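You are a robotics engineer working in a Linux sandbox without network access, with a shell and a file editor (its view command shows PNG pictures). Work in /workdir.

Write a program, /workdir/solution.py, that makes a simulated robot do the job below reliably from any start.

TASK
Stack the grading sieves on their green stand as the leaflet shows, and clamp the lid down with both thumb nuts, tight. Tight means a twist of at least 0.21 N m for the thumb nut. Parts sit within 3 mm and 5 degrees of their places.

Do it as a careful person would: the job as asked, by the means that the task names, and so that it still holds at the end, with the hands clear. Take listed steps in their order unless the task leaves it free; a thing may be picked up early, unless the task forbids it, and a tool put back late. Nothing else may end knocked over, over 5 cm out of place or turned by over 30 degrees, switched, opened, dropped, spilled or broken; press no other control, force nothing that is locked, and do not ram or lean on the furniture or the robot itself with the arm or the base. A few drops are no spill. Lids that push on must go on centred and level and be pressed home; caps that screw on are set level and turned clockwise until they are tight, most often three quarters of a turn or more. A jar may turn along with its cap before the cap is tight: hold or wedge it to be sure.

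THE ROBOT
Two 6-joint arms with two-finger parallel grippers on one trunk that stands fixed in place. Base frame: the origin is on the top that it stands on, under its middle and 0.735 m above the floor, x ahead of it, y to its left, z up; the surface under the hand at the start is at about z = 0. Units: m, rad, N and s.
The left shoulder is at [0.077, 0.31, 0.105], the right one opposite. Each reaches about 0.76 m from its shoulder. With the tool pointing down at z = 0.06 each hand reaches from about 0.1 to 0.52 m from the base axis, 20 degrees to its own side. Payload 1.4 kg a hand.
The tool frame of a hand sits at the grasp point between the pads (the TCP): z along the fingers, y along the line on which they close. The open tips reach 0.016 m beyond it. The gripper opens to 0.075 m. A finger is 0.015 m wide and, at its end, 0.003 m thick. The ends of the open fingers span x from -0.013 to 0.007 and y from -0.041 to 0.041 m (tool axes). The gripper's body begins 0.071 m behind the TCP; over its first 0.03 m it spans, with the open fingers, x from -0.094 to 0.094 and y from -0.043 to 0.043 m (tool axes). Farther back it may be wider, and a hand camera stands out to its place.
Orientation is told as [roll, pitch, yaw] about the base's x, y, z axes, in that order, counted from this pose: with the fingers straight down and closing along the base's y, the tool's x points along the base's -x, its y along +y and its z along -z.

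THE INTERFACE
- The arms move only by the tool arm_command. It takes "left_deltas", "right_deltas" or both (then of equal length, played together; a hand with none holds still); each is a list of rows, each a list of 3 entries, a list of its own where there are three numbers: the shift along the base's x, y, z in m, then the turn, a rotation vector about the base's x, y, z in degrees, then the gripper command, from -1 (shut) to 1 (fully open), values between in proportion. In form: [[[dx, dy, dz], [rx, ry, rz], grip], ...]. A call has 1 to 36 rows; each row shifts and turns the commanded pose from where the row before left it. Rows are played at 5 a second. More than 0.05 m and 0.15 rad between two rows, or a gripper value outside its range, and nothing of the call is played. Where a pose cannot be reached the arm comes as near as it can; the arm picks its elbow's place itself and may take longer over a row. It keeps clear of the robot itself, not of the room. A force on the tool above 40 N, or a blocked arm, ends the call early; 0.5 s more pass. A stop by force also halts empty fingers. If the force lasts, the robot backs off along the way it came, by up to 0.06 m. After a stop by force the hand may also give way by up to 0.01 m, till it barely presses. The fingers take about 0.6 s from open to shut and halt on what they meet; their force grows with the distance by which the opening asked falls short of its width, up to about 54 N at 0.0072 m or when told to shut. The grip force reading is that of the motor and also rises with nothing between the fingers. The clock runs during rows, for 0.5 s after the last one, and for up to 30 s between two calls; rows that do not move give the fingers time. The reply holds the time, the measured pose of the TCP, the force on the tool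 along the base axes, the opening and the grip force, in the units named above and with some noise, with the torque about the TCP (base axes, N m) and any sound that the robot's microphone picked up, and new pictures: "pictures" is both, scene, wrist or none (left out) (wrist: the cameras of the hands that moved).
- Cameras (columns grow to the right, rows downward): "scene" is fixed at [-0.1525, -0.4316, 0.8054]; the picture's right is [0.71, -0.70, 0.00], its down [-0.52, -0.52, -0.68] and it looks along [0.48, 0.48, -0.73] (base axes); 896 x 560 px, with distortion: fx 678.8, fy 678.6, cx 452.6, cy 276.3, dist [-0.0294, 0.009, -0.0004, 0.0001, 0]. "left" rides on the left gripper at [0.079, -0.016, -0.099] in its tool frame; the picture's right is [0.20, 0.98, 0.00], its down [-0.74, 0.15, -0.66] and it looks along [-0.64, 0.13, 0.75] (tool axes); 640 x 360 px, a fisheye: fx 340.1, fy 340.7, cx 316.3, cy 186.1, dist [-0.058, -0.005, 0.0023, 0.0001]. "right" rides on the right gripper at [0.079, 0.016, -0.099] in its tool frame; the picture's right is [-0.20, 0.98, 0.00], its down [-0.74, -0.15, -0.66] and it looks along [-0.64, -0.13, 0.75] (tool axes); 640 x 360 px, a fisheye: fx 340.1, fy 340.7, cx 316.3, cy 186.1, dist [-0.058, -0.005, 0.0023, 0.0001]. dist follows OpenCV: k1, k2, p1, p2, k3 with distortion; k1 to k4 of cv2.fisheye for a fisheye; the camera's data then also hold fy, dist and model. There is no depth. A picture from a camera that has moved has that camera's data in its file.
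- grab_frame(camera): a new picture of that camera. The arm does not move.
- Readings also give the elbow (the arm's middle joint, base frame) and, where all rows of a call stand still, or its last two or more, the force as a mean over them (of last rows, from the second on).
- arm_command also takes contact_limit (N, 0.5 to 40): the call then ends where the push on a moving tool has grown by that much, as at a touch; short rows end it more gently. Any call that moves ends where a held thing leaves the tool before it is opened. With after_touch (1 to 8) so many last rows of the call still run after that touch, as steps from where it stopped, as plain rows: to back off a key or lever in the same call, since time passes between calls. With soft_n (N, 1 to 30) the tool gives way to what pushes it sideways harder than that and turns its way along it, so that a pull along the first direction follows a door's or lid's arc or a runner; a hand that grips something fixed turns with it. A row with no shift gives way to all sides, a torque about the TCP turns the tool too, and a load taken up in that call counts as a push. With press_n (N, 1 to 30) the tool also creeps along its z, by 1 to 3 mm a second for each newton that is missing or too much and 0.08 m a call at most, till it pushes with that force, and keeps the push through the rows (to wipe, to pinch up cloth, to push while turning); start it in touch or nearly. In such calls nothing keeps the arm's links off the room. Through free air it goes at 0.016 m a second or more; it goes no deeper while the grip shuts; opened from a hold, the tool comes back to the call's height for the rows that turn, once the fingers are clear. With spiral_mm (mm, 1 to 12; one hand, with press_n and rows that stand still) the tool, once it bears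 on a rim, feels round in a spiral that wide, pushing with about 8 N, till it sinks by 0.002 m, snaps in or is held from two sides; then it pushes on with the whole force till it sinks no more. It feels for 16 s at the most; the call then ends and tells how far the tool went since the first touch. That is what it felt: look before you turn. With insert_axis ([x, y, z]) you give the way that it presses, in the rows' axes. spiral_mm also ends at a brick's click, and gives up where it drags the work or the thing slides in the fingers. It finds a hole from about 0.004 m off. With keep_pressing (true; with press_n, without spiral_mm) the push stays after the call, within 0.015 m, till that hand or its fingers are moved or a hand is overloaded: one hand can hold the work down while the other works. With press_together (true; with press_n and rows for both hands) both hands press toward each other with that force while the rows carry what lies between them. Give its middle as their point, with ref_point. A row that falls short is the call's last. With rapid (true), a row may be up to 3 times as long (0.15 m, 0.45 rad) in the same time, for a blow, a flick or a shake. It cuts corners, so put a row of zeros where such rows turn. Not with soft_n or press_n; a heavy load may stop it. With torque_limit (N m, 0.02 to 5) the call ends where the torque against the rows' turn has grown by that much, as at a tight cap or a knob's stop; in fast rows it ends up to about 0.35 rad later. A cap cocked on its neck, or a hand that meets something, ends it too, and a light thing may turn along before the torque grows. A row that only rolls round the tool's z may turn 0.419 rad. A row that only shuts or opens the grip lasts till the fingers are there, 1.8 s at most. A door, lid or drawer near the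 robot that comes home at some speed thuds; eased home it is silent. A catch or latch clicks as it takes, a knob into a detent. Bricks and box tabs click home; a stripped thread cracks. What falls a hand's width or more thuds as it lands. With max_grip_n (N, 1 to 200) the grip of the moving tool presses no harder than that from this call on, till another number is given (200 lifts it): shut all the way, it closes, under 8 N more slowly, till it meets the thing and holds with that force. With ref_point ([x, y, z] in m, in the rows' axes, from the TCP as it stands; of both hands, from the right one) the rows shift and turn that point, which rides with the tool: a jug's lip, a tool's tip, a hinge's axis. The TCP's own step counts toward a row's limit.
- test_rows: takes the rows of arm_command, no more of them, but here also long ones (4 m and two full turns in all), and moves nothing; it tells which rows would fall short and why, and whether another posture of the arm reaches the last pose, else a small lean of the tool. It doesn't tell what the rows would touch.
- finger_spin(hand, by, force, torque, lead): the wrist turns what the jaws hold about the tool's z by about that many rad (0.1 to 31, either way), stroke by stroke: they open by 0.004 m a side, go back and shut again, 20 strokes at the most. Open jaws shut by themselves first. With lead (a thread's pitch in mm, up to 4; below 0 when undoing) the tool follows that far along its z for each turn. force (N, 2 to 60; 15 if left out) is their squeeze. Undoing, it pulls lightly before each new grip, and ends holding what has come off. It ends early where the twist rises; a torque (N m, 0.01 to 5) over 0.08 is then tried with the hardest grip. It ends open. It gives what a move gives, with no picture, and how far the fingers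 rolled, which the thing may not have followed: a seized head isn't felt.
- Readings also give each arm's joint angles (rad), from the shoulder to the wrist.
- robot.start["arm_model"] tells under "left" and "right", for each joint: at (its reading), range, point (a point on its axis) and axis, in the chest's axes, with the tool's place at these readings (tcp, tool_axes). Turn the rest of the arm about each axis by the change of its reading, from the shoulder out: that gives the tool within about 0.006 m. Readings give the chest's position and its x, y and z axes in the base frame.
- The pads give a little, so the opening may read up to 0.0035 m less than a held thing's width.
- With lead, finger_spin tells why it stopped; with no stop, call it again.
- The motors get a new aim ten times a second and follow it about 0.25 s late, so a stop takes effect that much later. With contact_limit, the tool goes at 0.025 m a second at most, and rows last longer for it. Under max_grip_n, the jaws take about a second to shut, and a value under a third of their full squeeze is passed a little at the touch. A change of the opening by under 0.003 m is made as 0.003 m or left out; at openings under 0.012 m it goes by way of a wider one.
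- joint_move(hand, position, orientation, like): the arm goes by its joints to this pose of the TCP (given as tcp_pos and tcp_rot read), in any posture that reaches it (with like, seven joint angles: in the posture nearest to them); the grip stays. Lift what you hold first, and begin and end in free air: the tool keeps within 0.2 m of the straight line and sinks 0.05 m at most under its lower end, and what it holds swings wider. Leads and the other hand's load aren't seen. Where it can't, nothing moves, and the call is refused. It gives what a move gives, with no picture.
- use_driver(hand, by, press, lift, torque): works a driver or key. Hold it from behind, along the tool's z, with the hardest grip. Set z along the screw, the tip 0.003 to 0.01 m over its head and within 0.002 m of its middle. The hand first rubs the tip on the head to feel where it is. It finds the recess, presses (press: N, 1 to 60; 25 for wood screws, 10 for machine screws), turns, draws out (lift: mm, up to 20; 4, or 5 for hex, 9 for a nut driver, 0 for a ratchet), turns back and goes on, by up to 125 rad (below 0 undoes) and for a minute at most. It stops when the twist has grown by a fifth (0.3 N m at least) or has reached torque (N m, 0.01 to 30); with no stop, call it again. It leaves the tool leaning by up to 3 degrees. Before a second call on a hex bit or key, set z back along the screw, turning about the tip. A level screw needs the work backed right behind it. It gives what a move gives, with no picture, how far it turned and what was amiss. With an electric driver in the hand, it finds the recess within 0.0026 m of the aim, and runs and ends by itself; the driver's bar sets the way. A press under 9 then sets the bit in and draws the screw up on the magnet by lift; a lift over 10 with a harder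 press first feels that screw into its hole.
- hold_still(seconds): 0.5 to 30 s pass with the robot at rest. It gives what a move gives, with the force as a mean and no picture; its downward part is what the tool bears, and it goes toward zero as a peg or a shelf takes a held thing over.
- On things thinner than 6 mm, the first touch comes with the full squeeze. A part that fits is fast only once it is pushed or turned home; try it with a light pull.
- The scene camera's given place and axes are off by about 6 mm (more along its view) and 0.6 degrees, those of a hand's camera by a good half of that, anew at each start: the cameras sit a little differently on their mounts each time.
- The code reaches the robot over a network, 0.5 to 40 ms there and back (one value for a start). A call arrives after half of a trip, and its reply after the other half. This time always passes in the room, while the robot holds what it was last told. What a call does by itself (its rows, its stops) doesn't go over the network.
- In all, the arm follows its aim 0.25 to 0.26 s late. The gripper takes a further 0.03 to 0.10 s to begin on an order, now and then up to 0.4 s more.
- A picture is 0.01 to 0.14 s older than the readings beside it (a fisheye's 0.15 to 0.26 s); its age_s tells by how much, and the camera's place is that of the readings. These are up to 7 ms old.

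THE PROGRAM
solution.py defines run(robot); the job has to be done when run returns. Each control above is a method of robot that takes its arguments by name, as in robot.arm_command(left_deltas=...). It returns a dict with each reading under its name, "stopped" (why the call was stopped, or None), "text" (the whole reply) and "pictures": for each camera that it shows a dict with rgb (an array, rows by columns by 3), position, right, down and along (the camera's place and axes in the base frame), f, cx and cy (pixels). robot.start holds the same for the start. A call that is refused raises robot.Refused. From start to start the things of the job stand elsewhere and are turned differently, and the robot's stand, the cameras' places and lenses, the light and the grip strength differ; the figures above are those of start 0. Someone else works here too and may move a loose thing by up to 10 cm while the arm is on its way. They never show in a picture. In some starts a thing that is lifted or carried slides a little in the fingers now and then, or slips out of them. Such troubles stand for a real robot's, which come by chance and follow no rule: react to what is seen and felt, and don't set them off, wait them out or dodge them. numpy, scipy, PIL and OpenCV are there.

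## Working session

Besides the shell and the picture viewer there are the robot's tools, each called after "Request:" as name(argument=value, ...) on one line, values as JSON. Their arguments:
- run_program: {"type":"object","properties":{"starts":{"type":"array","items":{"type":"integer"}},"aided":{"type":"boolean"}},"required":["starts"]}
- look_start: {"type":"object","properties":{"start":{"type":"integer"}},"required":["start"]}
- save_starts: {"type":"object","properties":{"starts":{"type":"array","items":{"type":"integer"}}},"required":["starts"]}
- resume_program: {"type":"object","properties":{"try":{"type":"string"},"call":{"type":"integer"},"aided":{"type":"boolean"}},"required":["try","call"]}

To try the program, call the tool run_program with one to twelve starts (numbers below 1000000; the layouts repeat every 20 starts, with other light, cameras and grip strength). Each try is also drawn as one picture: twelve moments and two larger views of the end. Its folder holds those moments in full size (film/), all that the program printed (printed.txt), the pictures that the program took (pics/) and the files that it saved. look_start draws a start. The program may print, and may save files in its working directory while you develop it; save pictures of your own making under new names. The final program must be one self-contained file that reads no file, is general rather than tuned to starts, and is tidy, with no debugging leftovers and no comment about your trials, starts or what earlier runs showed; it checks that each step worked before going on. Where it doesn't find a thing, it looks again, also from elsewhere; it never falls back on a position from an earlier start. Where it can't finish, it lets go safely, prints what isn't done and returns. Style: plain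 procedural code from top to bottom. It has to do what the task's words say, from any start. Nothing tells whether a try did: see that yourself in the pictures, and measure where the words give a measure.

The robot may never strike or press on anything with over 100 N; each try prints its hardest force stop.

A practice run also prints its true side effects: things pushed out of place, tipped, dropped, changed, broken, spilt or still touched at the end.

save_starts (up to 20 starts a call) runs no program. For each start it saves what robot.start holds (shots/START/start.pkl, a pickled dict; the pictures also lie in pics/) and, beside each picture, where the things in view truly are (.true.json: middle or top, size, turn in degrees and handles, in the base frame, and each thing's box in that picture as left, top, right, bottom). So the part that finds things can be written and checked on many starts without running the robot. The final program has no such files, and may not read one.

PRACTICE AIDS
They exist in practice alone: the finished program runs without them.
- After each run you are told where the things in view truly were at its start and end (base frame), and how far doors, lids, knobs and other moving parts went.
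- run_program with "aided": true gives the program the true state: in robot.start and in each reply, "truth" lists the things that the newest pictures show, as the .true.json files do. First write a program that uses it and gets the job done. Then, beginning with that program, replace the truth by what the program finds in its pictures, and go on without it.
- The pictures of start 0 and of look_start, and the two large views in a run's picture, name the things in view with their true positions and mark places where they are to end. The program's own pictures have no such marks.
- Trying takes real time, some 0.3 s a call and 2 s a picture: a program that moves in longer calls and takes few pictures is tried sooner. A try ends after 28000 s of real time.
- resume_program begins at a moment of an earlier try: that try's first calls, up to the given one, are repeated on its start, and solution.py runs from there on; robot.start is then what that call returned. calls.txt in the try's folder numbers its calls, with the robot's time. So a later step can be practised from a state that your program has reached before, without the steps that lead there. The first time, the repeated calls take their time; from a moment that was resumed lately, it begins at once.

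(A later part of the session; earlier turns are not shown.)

View /workdir/pics/m.png

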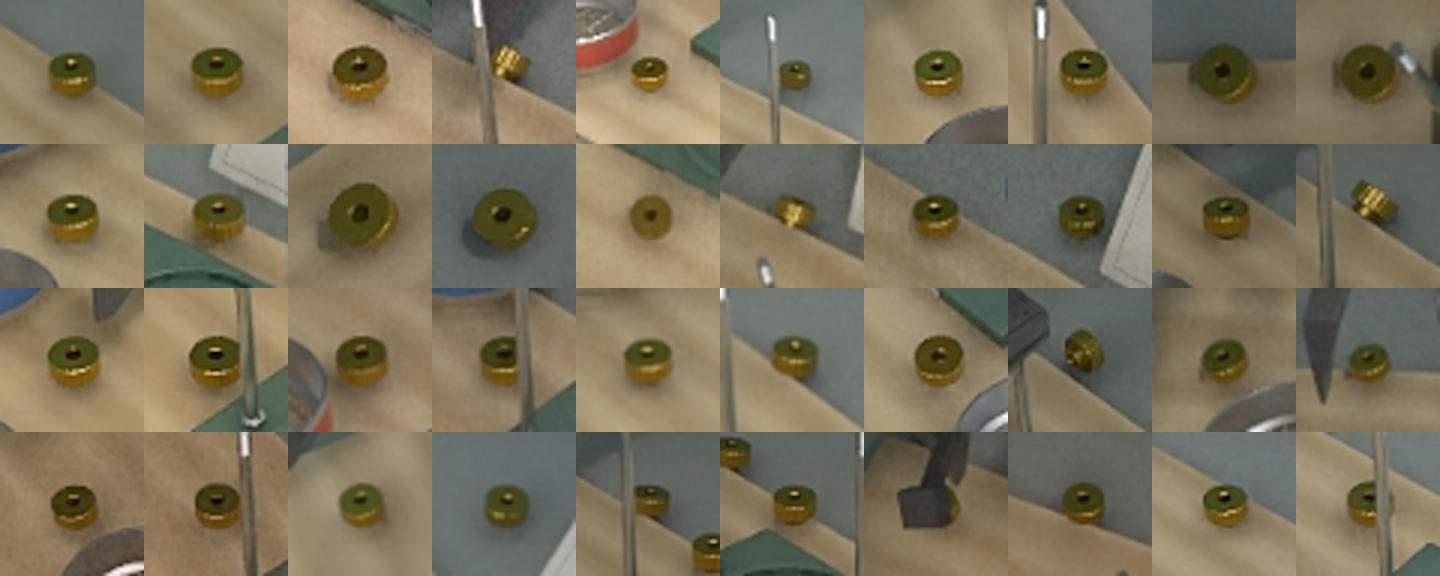

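```bash
cd /workdir/dev; ls -la; cat mk.sh; cat p1_head.py
```

```text
total 33380
drwxr-xr-x 2 agent agent     4096 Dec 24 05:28 .
drwxr-xr-x 8 agent agent     4096 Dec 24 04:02 ..
-rw-r--r-- 1 agent agent     2651 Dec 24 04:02 base.py
-rw-r--r-- 1 agent agent     2663 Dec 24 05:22 bundle.py
-rw-r--r-- 1 agent agent     1648 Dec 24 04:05 cam.py
-rw-r--r-- 1 agent agent 17664165 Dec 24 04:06 cams0.pkl
-rw-r--r-- 1 agent agent 16280389 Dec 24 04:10 cams1.pkl
-rw-r--r-- 1 agent agent      246 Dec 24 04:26 crop.py
-rw-r--r-- 1 agent agent     4255 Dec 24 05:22 dbg.py
-rw-r--r-- 1 agent agent     2753 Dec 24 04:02 devlib.py
-rw-r--r-- 1 agent agent     1476 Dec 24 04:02 e1.py
-rw-r--r-- 1 agent agent     1139 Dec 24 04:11 e2.py
-rw-r--r-- 1 agent agent     2335 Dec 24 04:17 e3.py
-rw-r--r-- 1 agent agent     2406 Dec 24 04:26 e4.py
-rw-r--r-- 1 agent agent     1910 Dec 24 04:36 e5.py
-rw-r--r-- 1 agent agent     2178 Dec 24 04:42 e6.py
-rw-r--r-- 1 agent agent     2030 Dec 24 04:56 e7.py
-rw-r--r-- 1 agent agent     1633 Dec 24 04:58 e8.py
-rw-r--r-- 1 agent agent     1270 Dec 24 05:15 e9.py
-rw-r--r-- 1 agent agent     4520 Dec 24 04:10 fit0.py
-rw-r--r-- 1 agent agent     1467 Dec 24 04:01 kin0.py
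-rwxr-xr-x 1 agent agent       93 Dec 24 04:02 mk.sh
-rw-r--r-- 1 agent agent      756 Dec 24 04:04 mont.py
-rw-r--r-- 1 agent agent     1077 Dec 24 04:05 off.py
-rw-r--r-- 1 agent agent      751 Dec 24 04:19 ol.py
-rw-r--r-- 1 agent agent     7764 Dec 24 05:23 p1_head.py
-rw-r--r-- 1 agent agent    20178 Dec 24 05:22 p2_old.py
-rw-r--r-- 1 agent agent    21627 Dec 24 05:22 p2_vision.py
-rw-r--r-- 1 agent agent    11087 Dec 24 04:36 p3_motion.py
-rw-r--r-- 1 agent agent     3686 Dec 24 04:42 p5_task.py
-rw-r--r-- 1 agent agent      442 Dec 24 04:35 replay.py
-rw-r--r-- 1 agent agent      877 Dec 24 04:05 t1.py
-rw-r--r-- 1 agent agent     1278 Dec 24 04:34 t10.py
-rw-r--r-- 1 agent agent      738 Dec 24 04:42 t11.py
-rw-r--r-- 1 agent agent     1326 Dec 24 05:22 t12.py
-rw-r--r-- 1 agent agent     1285 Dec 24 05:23 t13.py
-rw-r--r-- 1 agent agent     1505 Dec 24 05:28 t14.py
-rw-r--r-- 1 agent agent     1213 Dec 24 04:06 t2.py
-rw-r--r-- 1 agent agent      733 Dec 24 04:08 t3.py
-rw-r--r-- 1 agent agent      982 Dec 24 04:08 t4.py
-rw-r--r-- 1 agent agent     2128 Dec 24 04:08 t5.py
-rw-r--r-- 1 agent agent     2337 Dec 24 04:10 t6.py
-rw-r--r-- 1 agent agent     1201 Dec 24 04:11 t7.py
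-rw-r--r-- 1 agent agent      968 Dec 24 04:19 t8.py
-rw-r--r-- 1 agent agent     1958 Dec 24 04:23 t9.py
#!/bin/bash
cd /workdir/dev; cat "$@" > ../solution.py; python3 -m py_compile ../solution.py
"""Stacks the herb grader (pan, fine, medium, coarse sieve, lid) and clamps it with both thumb nuts.

The motors' readings are some degrees and millimetres off the hands' true poses. Every wrist picture is therefore
fitted with a model of the work place, and what that reveals is used to correct the next moves.
Units are m, rad, N and s unless a name or text says degrees. A pose is a pair (position, rotation matrix).
"""
import cv2
import numpy as np
from scipy.linalg import block_diag
from scipy.ndimage import gaussian_filter1d, maximum_filter1d
from scipy.optimize import least_squares
from scipy.spatial.transform import Rotation

UP = np.array([0.0, 0.0, 1.0])
DOWN_POSE = np.diag([-1.0, 1.0, -1.0])
SIDE = {"left": 1.0, "right": -1.0}
Q_LOW = np.array([-2.58, -1.536, 0.035, -1.536, -1.536, -2.059])
Q_HIGH = np.array([2.58, 2.059, 3.054, 1.536, 1.536, 2.059])

# Sizes of the parts; heights are above the table.
BOARD_HALF, BOARD_TOP = (0.15, 0.3995), 0.009
PLATE_HALF, PLATE_LOW, PLATE_TOP, PLATE_ROUND = (0.0612, 0.0888), 0.012, 0.0262, 0.002
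SEAT_INNER, SEAT_OUTER, SEAT_FLOOR, SEAT_TOP = 0.0474, 0.0539, 0.027, 0.033
ROD_OFFSET, ROD_RADIUS, THREAD_RADIUS, ROD_TOP = 0.0701, 0.0038, 0.0038, 0.1935
RIM_RADIUS, WALL_RADIUS, MOUTH_RADIUS, SIEVE_HEIGHT, SIEVE_PITCH = 0.0504, 0.049, 0.0471, 0.042, 0.034
SHOULDER, BAND_LOW, BAND_HIGH, BEAD_LOW, BEAD = 0.0077, 0.014, 0.0365, 0.0408, 0.0018
LID_DISC, BAR_LOW, BAR_TOP, KNOB_TOP, KNOB_ROUND = 0.0106, 0.0107, 0.0167, 0.0404, 0.002
DISC_RADIUS, BAR_HALF, HOLE_RADIUS, KNOB_RADIUS = 0.0503, (0.0828, 0.0106), 0.0049, 0.0127
NUT_RADIUS, NUT_HEIGHT, HUB_RADIUS, HUB_HEIGHT, BORE_RADIUS = 0.0144, 0.0177, 0.0081, 0.0067, 0.0039
LEAFLET_HALF, LEAFLET_TOP, LEAFLET_LEAN = 0.21, 0.265, 0.095
ORDER = ("pan", "fine", "medium", "coarse")

state = {}
world = {}
chance = np.random.default_rng(0)


class GiveUp(Exception):
    """A step that cannot be finished."""


# ---------------------------------------------------------------- geometry and the arm

def unit(v):
    return v / (np.linalg.norm(v, axis=-1, keepdims=True) + 1e-12)


def rot(v):
    return cv2.Rodrigues(np.asarray(v, float).reshape(3, 1))[0]


def rotvec(R):
    return Rotation.from_matrix(R).as_rotvec()


def rx(a):
    c, s = np.cos(a), np.sin(a)
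    return np.array([[1, 0, 0], [0, c, -s], [0, s, c]])


def ry(a):
    c, s = np.cos(a), np.sin(a)
    return np.array([[c, 0, s], [0, 1, 0], [-s, 0, c]])


def rz(a):
    c, s = np.cos(a), np.sin(a)
    return np.array([[c, -s, 0], [s, c, 0], [0, 0, 1]])


def at_height(p, z):
    return np.array([p[0], p[1], z])


def compose(a, b):
    return a[0] + a[1] @ b[0], a[1] @ b[1]


def invert(a):
    return -a[1].T @ a[0], a[1].T


def shifted(pose, v):
    return pose[0] + v, pose[1]


def nudged(pose, x):
    """The pose shifted by x[:3] and turned about its own origin by x[3:6]."""
    return pose[0] + x[:3], rot(x[3:6]) @ pose[1]


def difference(a, b):
    """The nudge that takes pose b to pose a."""
    return np.r_[a[0] - b[0], rotvec(a[1] @ b[1].T)]


def tilt_of(R):
    """Degrees between a part's axis and the vertical."""
    return np.degrees(np.arccos(np.clip(R[2, 2], -1, 1)))


def tool_rot(yaw, lean=0.0, roll=0.0):
    """Tool axes for degrees of yaw, of lean about the closing line (fingertips ahead) and of roll to the side."""
    return rz(np.radians(yaw)) @ ry(-np.radians(lean)) @ rx(np.radians(roll)) @ DOWN_POSE


def arm_foot(hand):
    return np.array([0.06, 0.3 * SIDE[hand], 0.0])


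def bearing(hand, p):
    """Degrees at which the point lies as seen from the arm's foot."""
    d = p[:2] - arm_foot(hand)[:2]
    return np.degrees(np.arctan2(d[1], d[0]))


def arm_chain(hand, q):
    """A point on each joint's axis, the axes, and the tool's pose."""
    R = rz(q[0])
    across = R[:, 1]
    shoulder = arm_foot(hand) + R @ [0.02, 0, 0.105]
    R = R @ ry(q[1])
    elbow = shoulder + R @ [0, 0, 0.264]
    R = R @ ry(q[2] - np.pi / 2)
    bend = elbow + R @ [0.245, 0, 0.06]
    R = R @ ry(q[3] - np.pi / 2)
    wrist = bend + R @ [0, 0, -0.074]
    R2 = R @ rx(q[4]) @ rz(q[5])
    points = np.array([arm_foot(hand), shoulder, elbow, bend, wrist, wrist])
    axes = np.array([UP, across, across, across, R[:, 0], R2[:, 2]])
    return points, axes, (wrist + R2 @ [-0.044, 0, -0.1663], R2 @ DOWN_POSE)


def tool_pose(hand, q):
    return arm_chain(hand, q)[2]


def joints_for(hand, pose):
    """Joint angles for the pose; a pose beyond the stretched arm gives angles outside the joints' ranges."""
    p, R = pose
    wrist = p - R @ [0.044, 0, 0.1663] - arm_foot(hand)
    q0 = np.arctan2(wrist[1], wrist[0])
    M = rz(-q0) @ R @ DOWN_POSE
    pitch = np.arctan2(M[0, 2], M[2, 2])
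    r = np.hypot(wrist[0], wrist[1]) + 0.074 * np.sin(pitch) - 0.02
    h = wrist[2] + 0.074 * np.cos(pitch) - 0.105
    upper, fore = 0.264, np.hypot(0.245, 0.06)
    c = (r * r + h * h - upper ** 2 - fore ** 2) / (2 * upper * fore)
    bend = np.arccos(np.clip(c, -1, 1))
    q1 = np.arctan2(r, h) - np.arctan2(fore * np.sin(bend), upper + fore * np.cos(bend))
    q2 = bend + np.arctan2(0.06, 0.245) if c < 0.97 else -1.0
    return np.array([q0, q1, q2, pitch + np.pi - q1 - q2, -np.arcsin(np.clip(M[1, 2], -1, 1)),
                     np.arctan2(M[1, 0], M[1, 1])])


def joint_room(q):
    return float(min((q - Q_LOW).min(), (Q_HIGH - q).min()))


def read_pose(hand):
    a = state["reading"][hand + "_tcp_rot"]
    return np.array(state["reading"][hand + "_tcp_pos"], float), rz(a[2]) @ ry(a[1]) @ rx(a[0]) @ DOWN_POSE


def opening(hand):
    return max(state["reading"][hand + "_opening"], 0.0)


# ---------------------------------------------------------------- how far a hand is off its readings

def error_basis(hand, pose):
    """Joint angles, and how errors in the joints, the tool and the base would show at this read pose."""
    q = joints_for(hand, pose)
    points, axes, _ = arm_chain(hand, np.clip(q, Q_LOW, Q_HIGH))
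    joints = np.vstack([np.cross(axes, pose[0] - points).T, axes.T])
    tool = np.kron(np.diag([0.004, 0.05]), pose[1])
    base = np.diag([0.008, 0.008, 0.003, 0.008, 0.008, 0.012])
    return q, joints, np.hstack([joints * 0.012, tool, base]), state["looks"]


def error_kernel(a, b):
    dq = a[0] - b[0]
    K = a[2] @ b[2].T + (a[1] * (0.012 ** 2 * np.exp(-0.5 * (dq / 0.7) ** 2))) @ b[1].T
    local = np.exp(-0.5 * (dq @ dq) / 0.4 ** 2) + 0.4 * np.exp(-abs(a[3] - b[3]) / 3.0)
    return K + np.diag([0.0012 ** 2] * 3 + [0.004 ** 2] * 3) * local


def note_error(hand, basis, L, y):
    """Adds what a picture told of the hand's error e, in the form y = L e + noise of size one."""
    seen = state["errors"][hand] = state["errors"][hand][-23:] + [(basis, L, y)]
    K = np.block([[La @ error_kernel(a, b) @ Lb.T for b, Lb, _ in seen] for a, La, _ in seen])
    inverse = np.linalg.inv(K + np.eye(len(K)))
    state["solved"][hand] = inverse, inverse @ np.concatenate([s[2] for s in seen])
    state["offset"][hand] = compose(invert(true_pose(hand)), read_pose(hand))


def hand_error(hand, pose):
    """Mean and covariance of the nudge from this read pose to the true one (a Gaussian process)."""
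    a = error_basis(hand, pose)
    if not state["errors"][hand]:
        return np.zeros(6), error_kernel(a, a)
    inverse, weights = state["solved"][hand]
    k = np.hstack([error_kernel(a, b) @ L.T for b, L, _ in state["errors"][hand]])
    return k @ weights, error_kernel(a, a) - k @ inverse @ k.T


def true_pose(hand):
    pose = read_pose(hand)
    return nudged(pose, hand_error(hand, pose)[0])


def as_read(hand, pose):
    """What the motors read when the tool truly has this pose."""
    guess = pose
    for _ in range(2):
        guess = nudged(pose, -hand_error(hand, guess)[0])
    return guess
```

```bash
cd /workdir/dev; cat p2_vision.py
```

```text
# ---------------------------------------------------------------- cameras

def camera(picture):
    """Lens, given pose and the features of a picture: log red/blue, log green/red and log brightness."""
    logs = np.log(cv2.GaussianBlur(picture["rgb"].astype(np.float32), (0, 0), 0.8) + 12)
    axes = np.array([picture["right"], picture["down"], picture["along"]], float).T
    return {"pose": (np.array(picture["position"], float), axes), "rgb": picture["rgb"],
            "f": np.array([picture["f"], picture.get("fy", picture["f"])]), "c": np.array([picture["cx"], picture["cy"]]),
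            "dist": np.array(picture.get("dist", np.zeros(5)), float), "fisheye": picture.get("model") == "fisheye",
            "features": np.dstack([logs[..., 0] - logs[..., 2], logs[..., 1] - logs[..., 0], logs.mean(2)])}


def stretch(cam, t):
    k = cam["dist"]
    if cam["fisheye"]:
        return 1 + t * (k[0] + t * (k[1] + t * (k[2] + t * k[3])))
    return 1 + t * (k[0] + t * (k[1] + t * k[4]))


def project(cam, pose, P):
    X = (np.asarray(P, float) - pose[0]) @ pose[1]
    r = np.hypot(X[..., 0], X[..., 1]) + 1e-12
    a = np.arctan2(r, X[..., 2])
    a = a if cam["fisheye"] else np.tan(np.minimum(a, 1.3))
    return X[..., :2] * (a * stretch(cam, np.minimum(a * a, 2.0)) / r)[..., None] * cam["f"] + cam["c"]


def rays(cam, pose, pixels):
    xy = (np.asarray(pixels, float) - cam["c"]) / cam["f"]
    a = r = np.linalg.norm(xy, axis=-1) + 1e-12
    for _ in range(8):
        a = r / stretch(cam, np.minimum(a * a, 2.0))
    a = a if cam["fisheye"] else np.arctan(a)
    return np.concatenate([xy * (np.sin(a) / r)[..., None], np.cos(a)[..., None]], -1) @ pose[1].T


def on_level(cam, pose, pixels, z):
    d = rays(cam, pose, pixels)
    return pose[0] + d * ((z - pose[0][2]) / np.minimum(d[..., 2], -1e-3))[..., None]


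def sample(image, pixels, outside=0):
    g = np.asarray(pixels, np.float32)
    flat = g if g.ndim == 3 else g[None]
    values = cv2.remap(image, flat[..., 0], flat[..., 1], cv2.INTER_LINEAR, borderValue=(outside,) * 3)
    return values if g.ndim == 3 else values[0]


# ---------------------------------------------------------------- edge models
# An edge is an array with a row for each point: place (3), tangent (3), outward direction (3), the change of the
# features on going outward (3; zeros for any change), and the radius by which the edge is rounded (1).

ANY, LIGHTER, DARKER = (0, 0, 0), (0, 0, 1), (0, 0, -1)
OFF_WOOD, OFF_GREEN, OFF_STEEL, OFF_BRASS = (-1, 0, 0), (0.3, -0.8, 0.1), (1, 0, 0), (-0.7, 0, 0.2)
OFF_BAND = {"fine": (0.7, -0.3, 0), "medium": (-0.6, 0, 0), "coarse": (-0.3, 0.6, 0)}


def edge(P, T, out, change, rounding=0.0):
    rows = np.empty((len(P), 13))
    rows[:, :3], rows[:, 3:6], rows[:, 6:9], rows[:, 9:12], rows[:, 12] = P, T, out, change, rounding
    return rows


def line_edge(a, b, n, out, change, rounding=0.0):
    a, b = np.asarray(a, float), np.asarray(b, float)
    return edge(a + (b - a) * ((np.arange(n) + 0.5) / n)[:, None], unit(b - a), out, change, rounding)


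def ring_edge(pose, height, radius, n, change, arc=(0, np.pi), rounding=0.0, out=(1, 0)):
    """An arc, given by its middle and half its angle; out is the outward direction's radial and upward part."""
    a = arc[0] + arc[1] * ((2 * np.arange(n) + 1) / n - 1)
    c, s, (x, y, z) = np.cos(a)[:, None], np.sin(a)[:, None], pose[1].T
    radial = c * x + s * y
    return edge(pose[0] + z * height + (radius - rounding * out[0]) * radial, c * y - s * x, out[0] * radial + out[1] * z, change, rounding)


def in_sight(eye, pose, radius):
    """The arcs of a cylinder that face the eye and that face away from it."""
    d = pose[1].T @ (eye - pose[0])
    a, half = np.arctan2(d[1], d[0]), np.arccos(min(radius / (np.hypot(d[0], d[1]) + 1e-9), 0.9))
    return (a, half - 0.12), (a + np.pi, np.pi - half)


def flank_edges(eye, pose, low, high, radius, n, change):
    """Both sides of a cylinder's outline."""
    z = pose[1][:, 2]
    out = unit(np.cross(z, pose[0] - eye))
    return np.vstack([line_edge(pose[0] + z * low, pose[0] + z * high, n, s * out, change, radius) for s in (1, -1)])


def slab_edges(eye, pose, half, low, high, spacing, change, rounding=0.0):
    """The outline of a flat box as seen from above."""
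    edges = []
    for k in range(4):
        out, along = (pose[1] @ rz(k * np.pi / 2)).T[:2]
        middle = pose[0] + out * (half[k % 2] - rounding)
        middle = middle + pose[1][:, 2] * (low + rounding if (eye - middle) @ out > 0 else high - rounding)
        reach = along * (half[1 - k % 2] - 2 * rounding - 0.001)
        edges.append(line_edge(middle - reach, middle + reach, int(2 * half[1 - k % 2] / spacing + 0.37), out, change, rounding))
    return np.vstack(edges)


def finger_edges(gap):
    """The fingers' outlines in the tool's frame."""
    corners = np.array([[8.2, 1.7, 11], [8.2, 6.1, -13.8], [8.3, 21.1, -50], [-10.8, -1.0, 3.3], [-63.9, 2.4, -54.8]]) * 1e-3
    edges = []
    for s in (1, -1):
        P = (corners + [0, gap / 2, 0]) * [1, s, 1]
        edges += [line_edge(P[0], P[1], 12, [0, s, 0], LIGHTER), line_edge(P[1], P[2], 24, [0, s, 0], LIGHTER),
                  line_edge(P[3], P[4], 24, [0, -s, 0], LIGHTER)]
    return np.vstack(edges)


def finger_mask(cam, mount, gap):
    """The pixels that the gripper covers."""
    mask = np.zeros(cam["rgb"].shape[:2], np.uint8)
    tip = [[8, 0, 16], [8, 3, 16], [0, 0, 16], [8, 6, -14], [8, 0, -14], [-26, 0, -14], [-24, 5, -14]]
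    root = [[8, 6, -14], [8, 0, -14], [-26, 0, -14], [8, 22, -50], [8, 23, -64], [8, 2, -64], [-70, 2, -60], [-70, 23, -64]]
    hulls = [(np.array(h) * 1e-3 + [0, gap / 2, 0]) * [1, s, 1] for h in (tip, root) for s in (1, -1)]
    hulls.append(np.array([[0.008, y, z] for y in np.linspace(-0.05, 0.05, 5) for z in (-0.064, -0.085)]))
    for P in hulls:
        cv2.fillConvexPoly(mask, cv2.convexHull(np.round(project(cam, mount, P)).astype(np.int32)), 1)
    return np.maximum(cv2.dilate(mask, np.ones((7, 7))), lens_mask(cam))


def lens_mask(cam):
    """The dark corners of a fisheye picture."""
    v, u = np.indices(cam["rgb"].shape[:2])
    return (cam["fisheye"] & (np.hypot(u - cam["c"][0], v - cam["c"][1]) > 0.97 * cam["f"][0])).astype(np.uint8)


def hidden(eye, P, solids):
    """Which points lie behind one of the solids: (pose, a cylinder's radius or a box's half sizes, low, high)."""
    behind = np.zeros(len(P), bool)
    end = 1 - 0.002 / np.linalg.norm(P - eye, axis=1)
    for pose, size, low, high in solids:
        e, d = (eye - pose[0]) @ pose[1], (P - eye) @ pose[1] + 1e-12
        if np.isscalar(size):
            a, b = (d[:, :2] ** 2).sum(1), d[:, :2] @ e[:2]
            root = np.sqrt(np.maximum(b * b - a * (e[:2] @ e[:2] - size ** 2), 0))
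            spans = [((-b - root) / a, (-b + root) / a)]
        else:
            spans = [((-size[i] - e[i]) / d[:, i], (size[i] - e[i]) / d[:, i]) for i in (0, 1)]
        spans = np.sort(spans + [((low - e[2]) / d[:, 2], (high - e[2]) / d[:, 2])], axis=1)
        behind |= np.maximum(spans[:, 0].max(0), 0) < np.minimum(spans[:, 1].min(0), end)
    return behind


# ---------------------------------------------------------------- fitting models to a picture

def edge_places(eye, rows):
    across = unit(np.cross(rows[:, 3:6], rows[:, :3] - eye))
    return rows[:, :3] + across * (rows[:, 12] * np.sign((across * rows[:, 6:9]).sum(1)))[:, None]


def thinned(pixels):
    """Picks points so that they lie some pixels apart."""
    run = np.cumsum(np.linalg.norm(np.diff(pixels, axis=0, prepend=pixels[:1]), axis=1)) // 2.5
    return np.diff(run, prepend=-1) > 0


def edge_peaks(cam, mask, pixels, normals, change, reach):
    """Across each model point: the offsets searched, how much each looks like its edge, and the exact offsets."""
    steps = np.arange(-reach - 1, reach + 1.01, 0.5)
    grid = pixels[:, None] + steps[None, :, None] * normals[:, None]
    along = (normals[:, ::-1] * [1, -1])[:, None]
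    profile = sum(sample(cam["features"], grid + a * along) for a in (-1.3, 0, 1.3)) / 3
    slope = profile[:, 4:] - profile[:, :-4]
    steps, grid = steps[2:-2], grid[:, 2:-2]
    strength = np.where(change.any(1)[:, None], (slope * change[:, None]).sum(2), np.linalg.norm(slope * [1, 1, 0.7], axis=2))
    before, here, after = strength[:, :-2], strength[:, 1:-1], strength[:, 2:]
    found = (here > before) & (here >= after) & (here > 0.04) & (sample(mask, grid, 1)[:, 1:-1] == 0)
    exact = steps[1:-1] + np.where(found, 0.25 * (before - after) / np.minimum(before - 2 * here + after, -1e-9), 0)
    return steps[1:-1], found * np.minimum(here / 0.14, 1), exact


def coarse_search(steps, peaks, J, offset, cov, precision, reach):
    """The step of the parameters that puts most model points on edges, by random search that narrows down."""
    best, rows = np.zeros(J.shape[1]), np.arange(len(J))
    for blur in np.geomspace(max(reach / 6, 1.5), 1.2, 6):
        near = gaussian_filter1d(maximum_filter1d(peaks, int(2 * blur) | 1, axis=1), 1.4 * blur, axis=1)
        near[:, [0, -1]] = 0
        X = chance.multivariate_normal(best, cov, 1200)
        X[0] = best
        index = np.clip(np.round((X @ J.T - steps[0]) * 2).astype(int), 0, len(steps) - 1)
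        score = near[rows, index].sum(1) - (((X + offset) @ precision) * (X + offset)).sum(1)
        top = X[np.argsort(-score)[:40]]
        best, cov = top[:12].mean(0), 1.3 * np.cov(top.T).reshape(cov.shape)
    return best


def fit_edges(cam, model, mean, cov, mask, start=None, spread=None):
    """Finds x for which model(x) = (camera pose, {name: edge}, solids) lies on the picture's edges.

    mean and cov tell what is known beforehand; the search begins at start and covers spread.
    Returns x, its covariance, the picture's own evidence (normal equations about x), and for each name the
    number of points in view and the share of them that lie on an edge.
    """
    x, precision = np.array(mean if start is None else start, float), np.linalg.inv(cov)
    spread = cov if spread is None else spread
    size = np.array(mask.shape[::-1])
    mask = cv2.copyMakeBorder(mask[3:-3, 3:-3], 3, 3, 3, 3, cv2.BORDER_CONSTANT, value=1)

    def pixels_at(x):
        pose, edges, _ = model(x)
        return project(cam, pose, edge_places(pose[0], np.vstack(list(edges.values()))))

    for share in (1.0, 0.1, 0.0, 0.0):
        pose, edges, solids = model(x)
        rows = np.vstack(list(edges.values()))
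        names = np.concatenate([[name] * len(e) for name, e in edges.items()])
        P = edge_places(pose[0], rows)
        u = project(cam, pose, P)
        normals = unit(project(cam, pose, P + 1e-4 * rows[:, 3:6]) - u)[:, ::-1] * [1, -1]
        normals *= np.sign(((project(cam, pose, P + 1e-4 * rows[:, 6:9]) - u) * normals).sum(1))[:, None]
        J = np.stack([((pixels_at(x + 1e-6 * e) - u) * normals).sum(1) / 1e-6 for e in np.eye(len(x))], 1)
        keep = (u > 2).all(1) & (u < size - 3).all(1) & ((P - pose[0]) @ pose[1][:, 2] > 0) & (np.abs(J).max(1) < 3e4)
        keep &= ~hidden(pose[0], P, solids) & thinned(u)
        if share == 0:
            keep &= sample(mask, u, 1) == 0
        if keep.sum() < 8:
            return {"x": x, "cov": cov, "A": 0 * cov, "b": 0 * x, "seen": {name: (0, 0.0) for name in edges}}
        u, normals, J, rows, names = u[keep], normals[keep], J[keep], rows[keep], names[keep]
        reach = int(np.clip(3 * np.percentile(np.sqrt(share * ((J @ spread) * J).sum(1)), 90), 5, 70))
        steps, peaks, exact = edge_peaks(cam, mask, u, normals, rows[:, 9:12], reach)
        step = coarse_search(steps, peaks, J, x - mean, share * spread, precision, reach) if reach > 5 else 0 * x
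        for width in (2.5, 2, 1.5, 1.2, 1, 1):
            misses = exact - (J @ step)[:, None]
            pick = np.arange(len(u)), (peaks * np.exp(-0.5 * (misses / (1.3 * width)) ** 2)).argmax(1)
            miss = misses[pick]
            weight = 0.7 * peaks[pick] / (1 + (miss / width) ** 2) ** 2
            A, b = (J * weight[:, None]).T @ J, (J * weight[:, None]).T @ miss
            last = np.linalg.solve(A + precision, b - precision @ (x + step - mean))
            step = step + last
        x = x + step
    hit = (peaks[pick] > 0) & (np.abs(miss) < 1.5)
    seen = {name: (int((names == name).sum()), float(hit[names == name].sum() / max((names == name).sum(), 1))) for name in edges}
    return {"x": x, "cov": np.linalg.inv(A + precision), "A": A, "b": b - A @ last, "seen": seen}


def agreement(fit, names):
    """The number of these edges' points that were confirmed, and their share of those in view."""
    hits = sum(fit["seen"][name][0] * fit["seen"][name][1] for name in names)
    return hits, hits / max(sum(fit["seen"][name][0] for name in names), 1)


def best_fit(names, *arguments, start, spread):
    """Fits as fit_edges does, and searches again more widely while the named edges agree badly."""
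    fits = []
    for scale in (1, 0.4, 3, 6):
        fits.append(fit_edges(*arguments, start=start, spread=spread * scale))
        if agreement(fits[-1], names)[1] > 0.75:
            break
    return max(fits, key=lambda fit: agreement(fit, names)[0])


def find_mount(hand, cam):
    """The camera's pose in the tool's frame, from where it sees the open fingers."""
    s = SIDE[hand]
    along, right = unit(np.array([-0.6428, s * 0.1334, 0.7543])), np.array([s * 0.2032, 0.9791, 0])
    right = unit(right - along * (right @ along))
    drawn = np.array([0.079, -s * 0.0165, -0.0987]), np.array([right, np.cross(along, right), along]).T
    edges = {"fingers": finger_edges(opening(hand))}
    fit = fit_edges(cam, lambda x: (nudged(drawn, x), edges, []), np.zeros(6), np.diag([0.0035 ** 2] * 3 + [0.004 ** 2] * 3), lens_mask(cam))
    return nudged(drawn, fit["x"]), fit["seen"]["fingers"][1]


# ---------------------------------------------------------------- models of the things
# A thing's pose has its origin in the middle of its foot; world["things"] holds those that are not in a hand.

def rod_foot(k, stand=None):
    stand = stand or world["stand"]
    return stand[0] + stand[1][:, 1] * ROD_OFFSET * k


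def board_edges(eye, pose):
    return slab_edges(eye, pose, BOARD_HALF, 0, BOARD_TOP, 0.01, OFF_WOOD)


def stand_edges(eye, pose):
    edges = {"plate": slab_edges(eye, pose, PLATE_HALF, PLATE_LOW, PLATE_TOP, 0.005, OFF_GREEN, PLATE_ROUND)}
    near, far = in_sight(eye, pose, SEAT_OUTER)
    edges["seat"] = np.vstack([ring_edge(pose, SEAT_TOP, SEAT_OUTER, 20, DARKER, near),
                               ring_edge(pose, SEAT_TOP, SEAT_INNER, 20, LIGHTER, (far[0], 1.1))])
    rods = [(rod_foot(k, pose), pose[1]) for k in (1, -1)]
    edges["rods"] = np.vstack([flank_edges(eye, rod, 0.04, 0.165, ROD_RADIUS, 20, ANY) for rod in rods])
    edges["tips"] = np.vstack([flank_edges(eye, rod, 0.165, ROD_TOP - 0.002, THREAD_RADIUS, 12, ANY) for rod in rods])
    return edges


def sieve_edges(eye, name, pose):
    near, far = in_sight(eye, pose, RIM_RADIUS)
    band = OFF_BAND.get(name, ANY)
    edges = [flank_edges(eye, pose, BAND_LOW, BAND_HIGH, RIM_RADIUS, 6, band)]
    if name in OFF_BAND:
        edges += [ring_edge(pose, z, RIM_RADIUS, 24, band, near, out=(0, s)) for z, s in ((BAND_LOW, -1), (BAND_HIGH, 1))]
    if name not in world["stack"][1:]:
        edges.append(ring_edge(pose, SHOULDER, RIM_RADIUS, 12 if name in OFF_BAND else 24, ANY, near))
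    if name not in world["stack"][:-1]:
        edges += [ring_edge(pose, SIEVE_HEIGHT - BEAD, RIM_RADIUS, 44, ANY, far, BEAD),
                  ring_edge(pose, BEAD_LOW, RIM_RADIUS, 20, OFF_STEEL, near),
                  ring_edge(pose, SIEVE_HEIGHT - BEAD, MOUTH_RADIUS, 20, ANY, near, BEAD, (-1, 0))]
    return np.vstack(edges)


def lid_edges(eye, pose):
    near, far = in_sight(eye, pose, RIM_RADIUS)
    holes = [ring_edge(shifted(pose, pose[1][:, 0] * ROD_OFFSET * k), BAR_TOP, HOLE_RADIUS, 14, ANY) for k in (1, -1)]
    discs = [ring_edge(pose, LID_DISC, DISC_RADIUS, 30, ANY, (k * np.pi / 2, 1.2)) for k in (1, -1)]
    bar = slab_edges(eye, pose, BAR_HALF, BAR_TOP, BAR_TOP, 0.003, ANY)
    facing = ((eye - bar[:, :3]) * bar[:, 6:9]).sum(1) > 0
    beyond = np.abs((bar[:, :3] - pose[0]) @ pose[1][:, 0]) > RIM_RADIUS
    lower = bar[beyond] - np.r_[pose[1][:, 2] * (BAR_TOP - BAR_LOW), np.zeros(10)]
    far = in_sight(eye, pose, KNOB_RADIUS)[1]
    return np.vstack(holes + discs + [bar[facing | beyond], lower[facing[beyond]],
                                      ring_edge(pose, KNOB_TOP - KNOB_ROUND, KNOB_RADIUS, 12, LIGHTER, far, KNOB_ROUND),
                                      flank_edges(eye, pose, KNOB_TOP - 0.014, KNOB_TOP - 0.002, KNOB_RADIUS, 4, LIGHTER)])


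def drum_edges(eye, pose, low, high, radius, n, change):
    """The outline of a cylinder: the arc of its lower end, that of its upper end, and its flanks."""
    arcs = in_sight(eye, pose, radius)
    level = pose[1][:, 2] @ (eye - pose[0])
    return [ring_edge(pose, low, radius, n, change, arcs[int(level < low)]), ring_edge(pose, high, radius, n, change, arcs[int(level > high)]),
            flank_edges(eye, pose, low, high, radius, n // 6, change)]


def nut_edges(eye, pose):
    from_above = pose[1][:, 2] @ (eye - pose[0]) > NUT_HEIGHT / 2
    hub = drum_edges(eye, pose, 0, HUB_HEIGHT, HUB_RADIUS, 14, OFF_BRASS)
    return np.vstack(drum_edges(eye, pose, HUB_HEIGHT, NUT_HEIGHT, NUT_RADIUS, 24, OFF_BRASS) + hub[:1]
                     + [ring_edge(pose, NUT_HEIGHT if from_above else 0, BORE_RADIUS, 10, ANY)])


def edges_of(eye, name, pose):
    if name == "stand":
        return stand_edges(eye, pose)
    if name in ORDER:
        return {name: sieve_edges(eye, name, pose)}
    return {name: {"board": board_edges, "lid": lid_edges}.get(name, nut_edges)(eye, pose)}


def solids_of(name, pose):
    """Cylinders and boxes that a thing fills."""
    if name == "board":
        return []
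    if name == "stand":
        return [(pose, np.subtract(PLATE_HALF, 0.002), PLATE_LOW, PLATE_TOP - 0.002)]
    if name in ORDER:
        return [(pose, RIM_RADIUS - 0.003, SHOULDER, SIEVE_HEIGHT - 0.004)]
    if name == "lid":
        return [(pose, RIM_RADIUS - 0.001, 0.008, LID_DISC - 0.001), (pose, np.subtract(BAR_HALF, 0.0005), BAR_LOW + 0.0005, BAR_TOP - 0.0005),
                (pose, KNOB_RADIUS - 0.001, BAR_TOP + 0.004, KNOB_TOP - 0.001)]
    return [(pose, NUT_RADIUS - 0.0006, HUB_HEIGHT + 0.0004, NUT_HEIGHT - 0.0004), (pose, HUB_RADIUS - 0.0006, 0.0004, HUB_HEIGHT)]


def nudged_thing(name, pose, x):
    """A thing's pose nudged about the height at which it is gripped."""
    height = (SIEVE_HEIGHT if name in ORDER else KNOB_TOP - 0.01 if name == "lid" else 0.012) * UP
    return compose(nudged(compose(pose, (height, np.eye(3))), x), (-height, np.eye(3)))


def look(hand, free=None, picture=None):
    """Takes a wrist picture and learns the hand's true pose from it.

    free gives things, lying or held, whose poses are found too: {name: six spreads of shift and turn}.
    Returns the fit; its "poses" are those things' poses. The caller decides whether to believe them.
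    """
    cam = camera(picture or still_picture(hand))
    free, mount, read, held = free or {}, state["mount"][hand], read_pose(hand), state["held"][hand]
    state["looks"] += 1
    error, error_cov = hand_error(hand, read)
    loose = np.ravel(list(free.values()))
    fixed = [name for name in ["board", "stand"] + world["stack"] if name not in free]

    def poses_at(x):
        tool = nudged(read, x)
        poses = {"board": world["board"], "stand": world["stand"], **world["things"]}
        if held:
            poses[held[0]] = compose(tool, held[1])
        if len(x) > 6:
            nudges = np.zeros(len(loose))
            nudges[loose > 0] = x[6:]
            poses.update({name: nudged_thing(name, poses[name], nudge) for name, nudge in zip(free, nudges.reshape(-1, 6))})
        return compose(tool, mount), poses

    def model(x):
        eye, poses = poses_at(x)
        drawn = fixed + [name for name in free if len(x) > 6 or name in ["board", "stand"] + world["stack"]]
        return (eye, {part: rows for name in drawn for part, rows in edges_of(eye[0], name, poses[name]).items()},
                [solid for name, pose in poses.items() for solid in solids_of(name, pose)])

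    marks = ["board", "plate", "seat", "rods"] + world["stack"]
    mask = finger_mask(cam, mount, opening(hand))
    fit = best_fit(marks, cam, model, error, error_cov, mask, start=error, spread=2 * error_cov)
    extra = np.diag(loose[loose > 0] ** 2)
    if free:
        rest = np.zeros(len(extra))
        start, near = (fit["x"], fit["cov"]) if agreement(fit, marks)[1] > 0.5 else (error, error_cov)
        fit = best_fit(free, cam, model, np.r_[error, rest], block_diag(error_cov, extra), mask,
                       start=np.r_[start, rest], spread=block_diag(near, extra))
    fit["eye"], fit["poses"] = poses_at(fit["x"])
    fit["cam"], fit["tool"], fit["model"] = cam, nudged(read, fit["x"]), model
    hits, share = agreement(fit, marks)
    fit["located"] = hits > 20 and share > 0.55
    if fit["located"]:
        A, b, extra = fit["A"], fit["b"], np.linalg.inv(extra)
        gain = A[:6, 6:] @ np.linalg.inv(A[6:, 6:] + extra)
        values, vectors = np.linalg.eigh(A[:6, :6] - gain @ A[6:, :6])
        roots = np.sqrt(np.maximum(values, 1e-3))
        L = (vectors * roots).T
        pull = b[:6] - gain @ (b[6:] - extra @ fit["x"][6:])
        note_error(hand, error_basis(hand, read), L, L @ fit["x"][:6] + vectors.T @ pull / roots)
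    return fit
```

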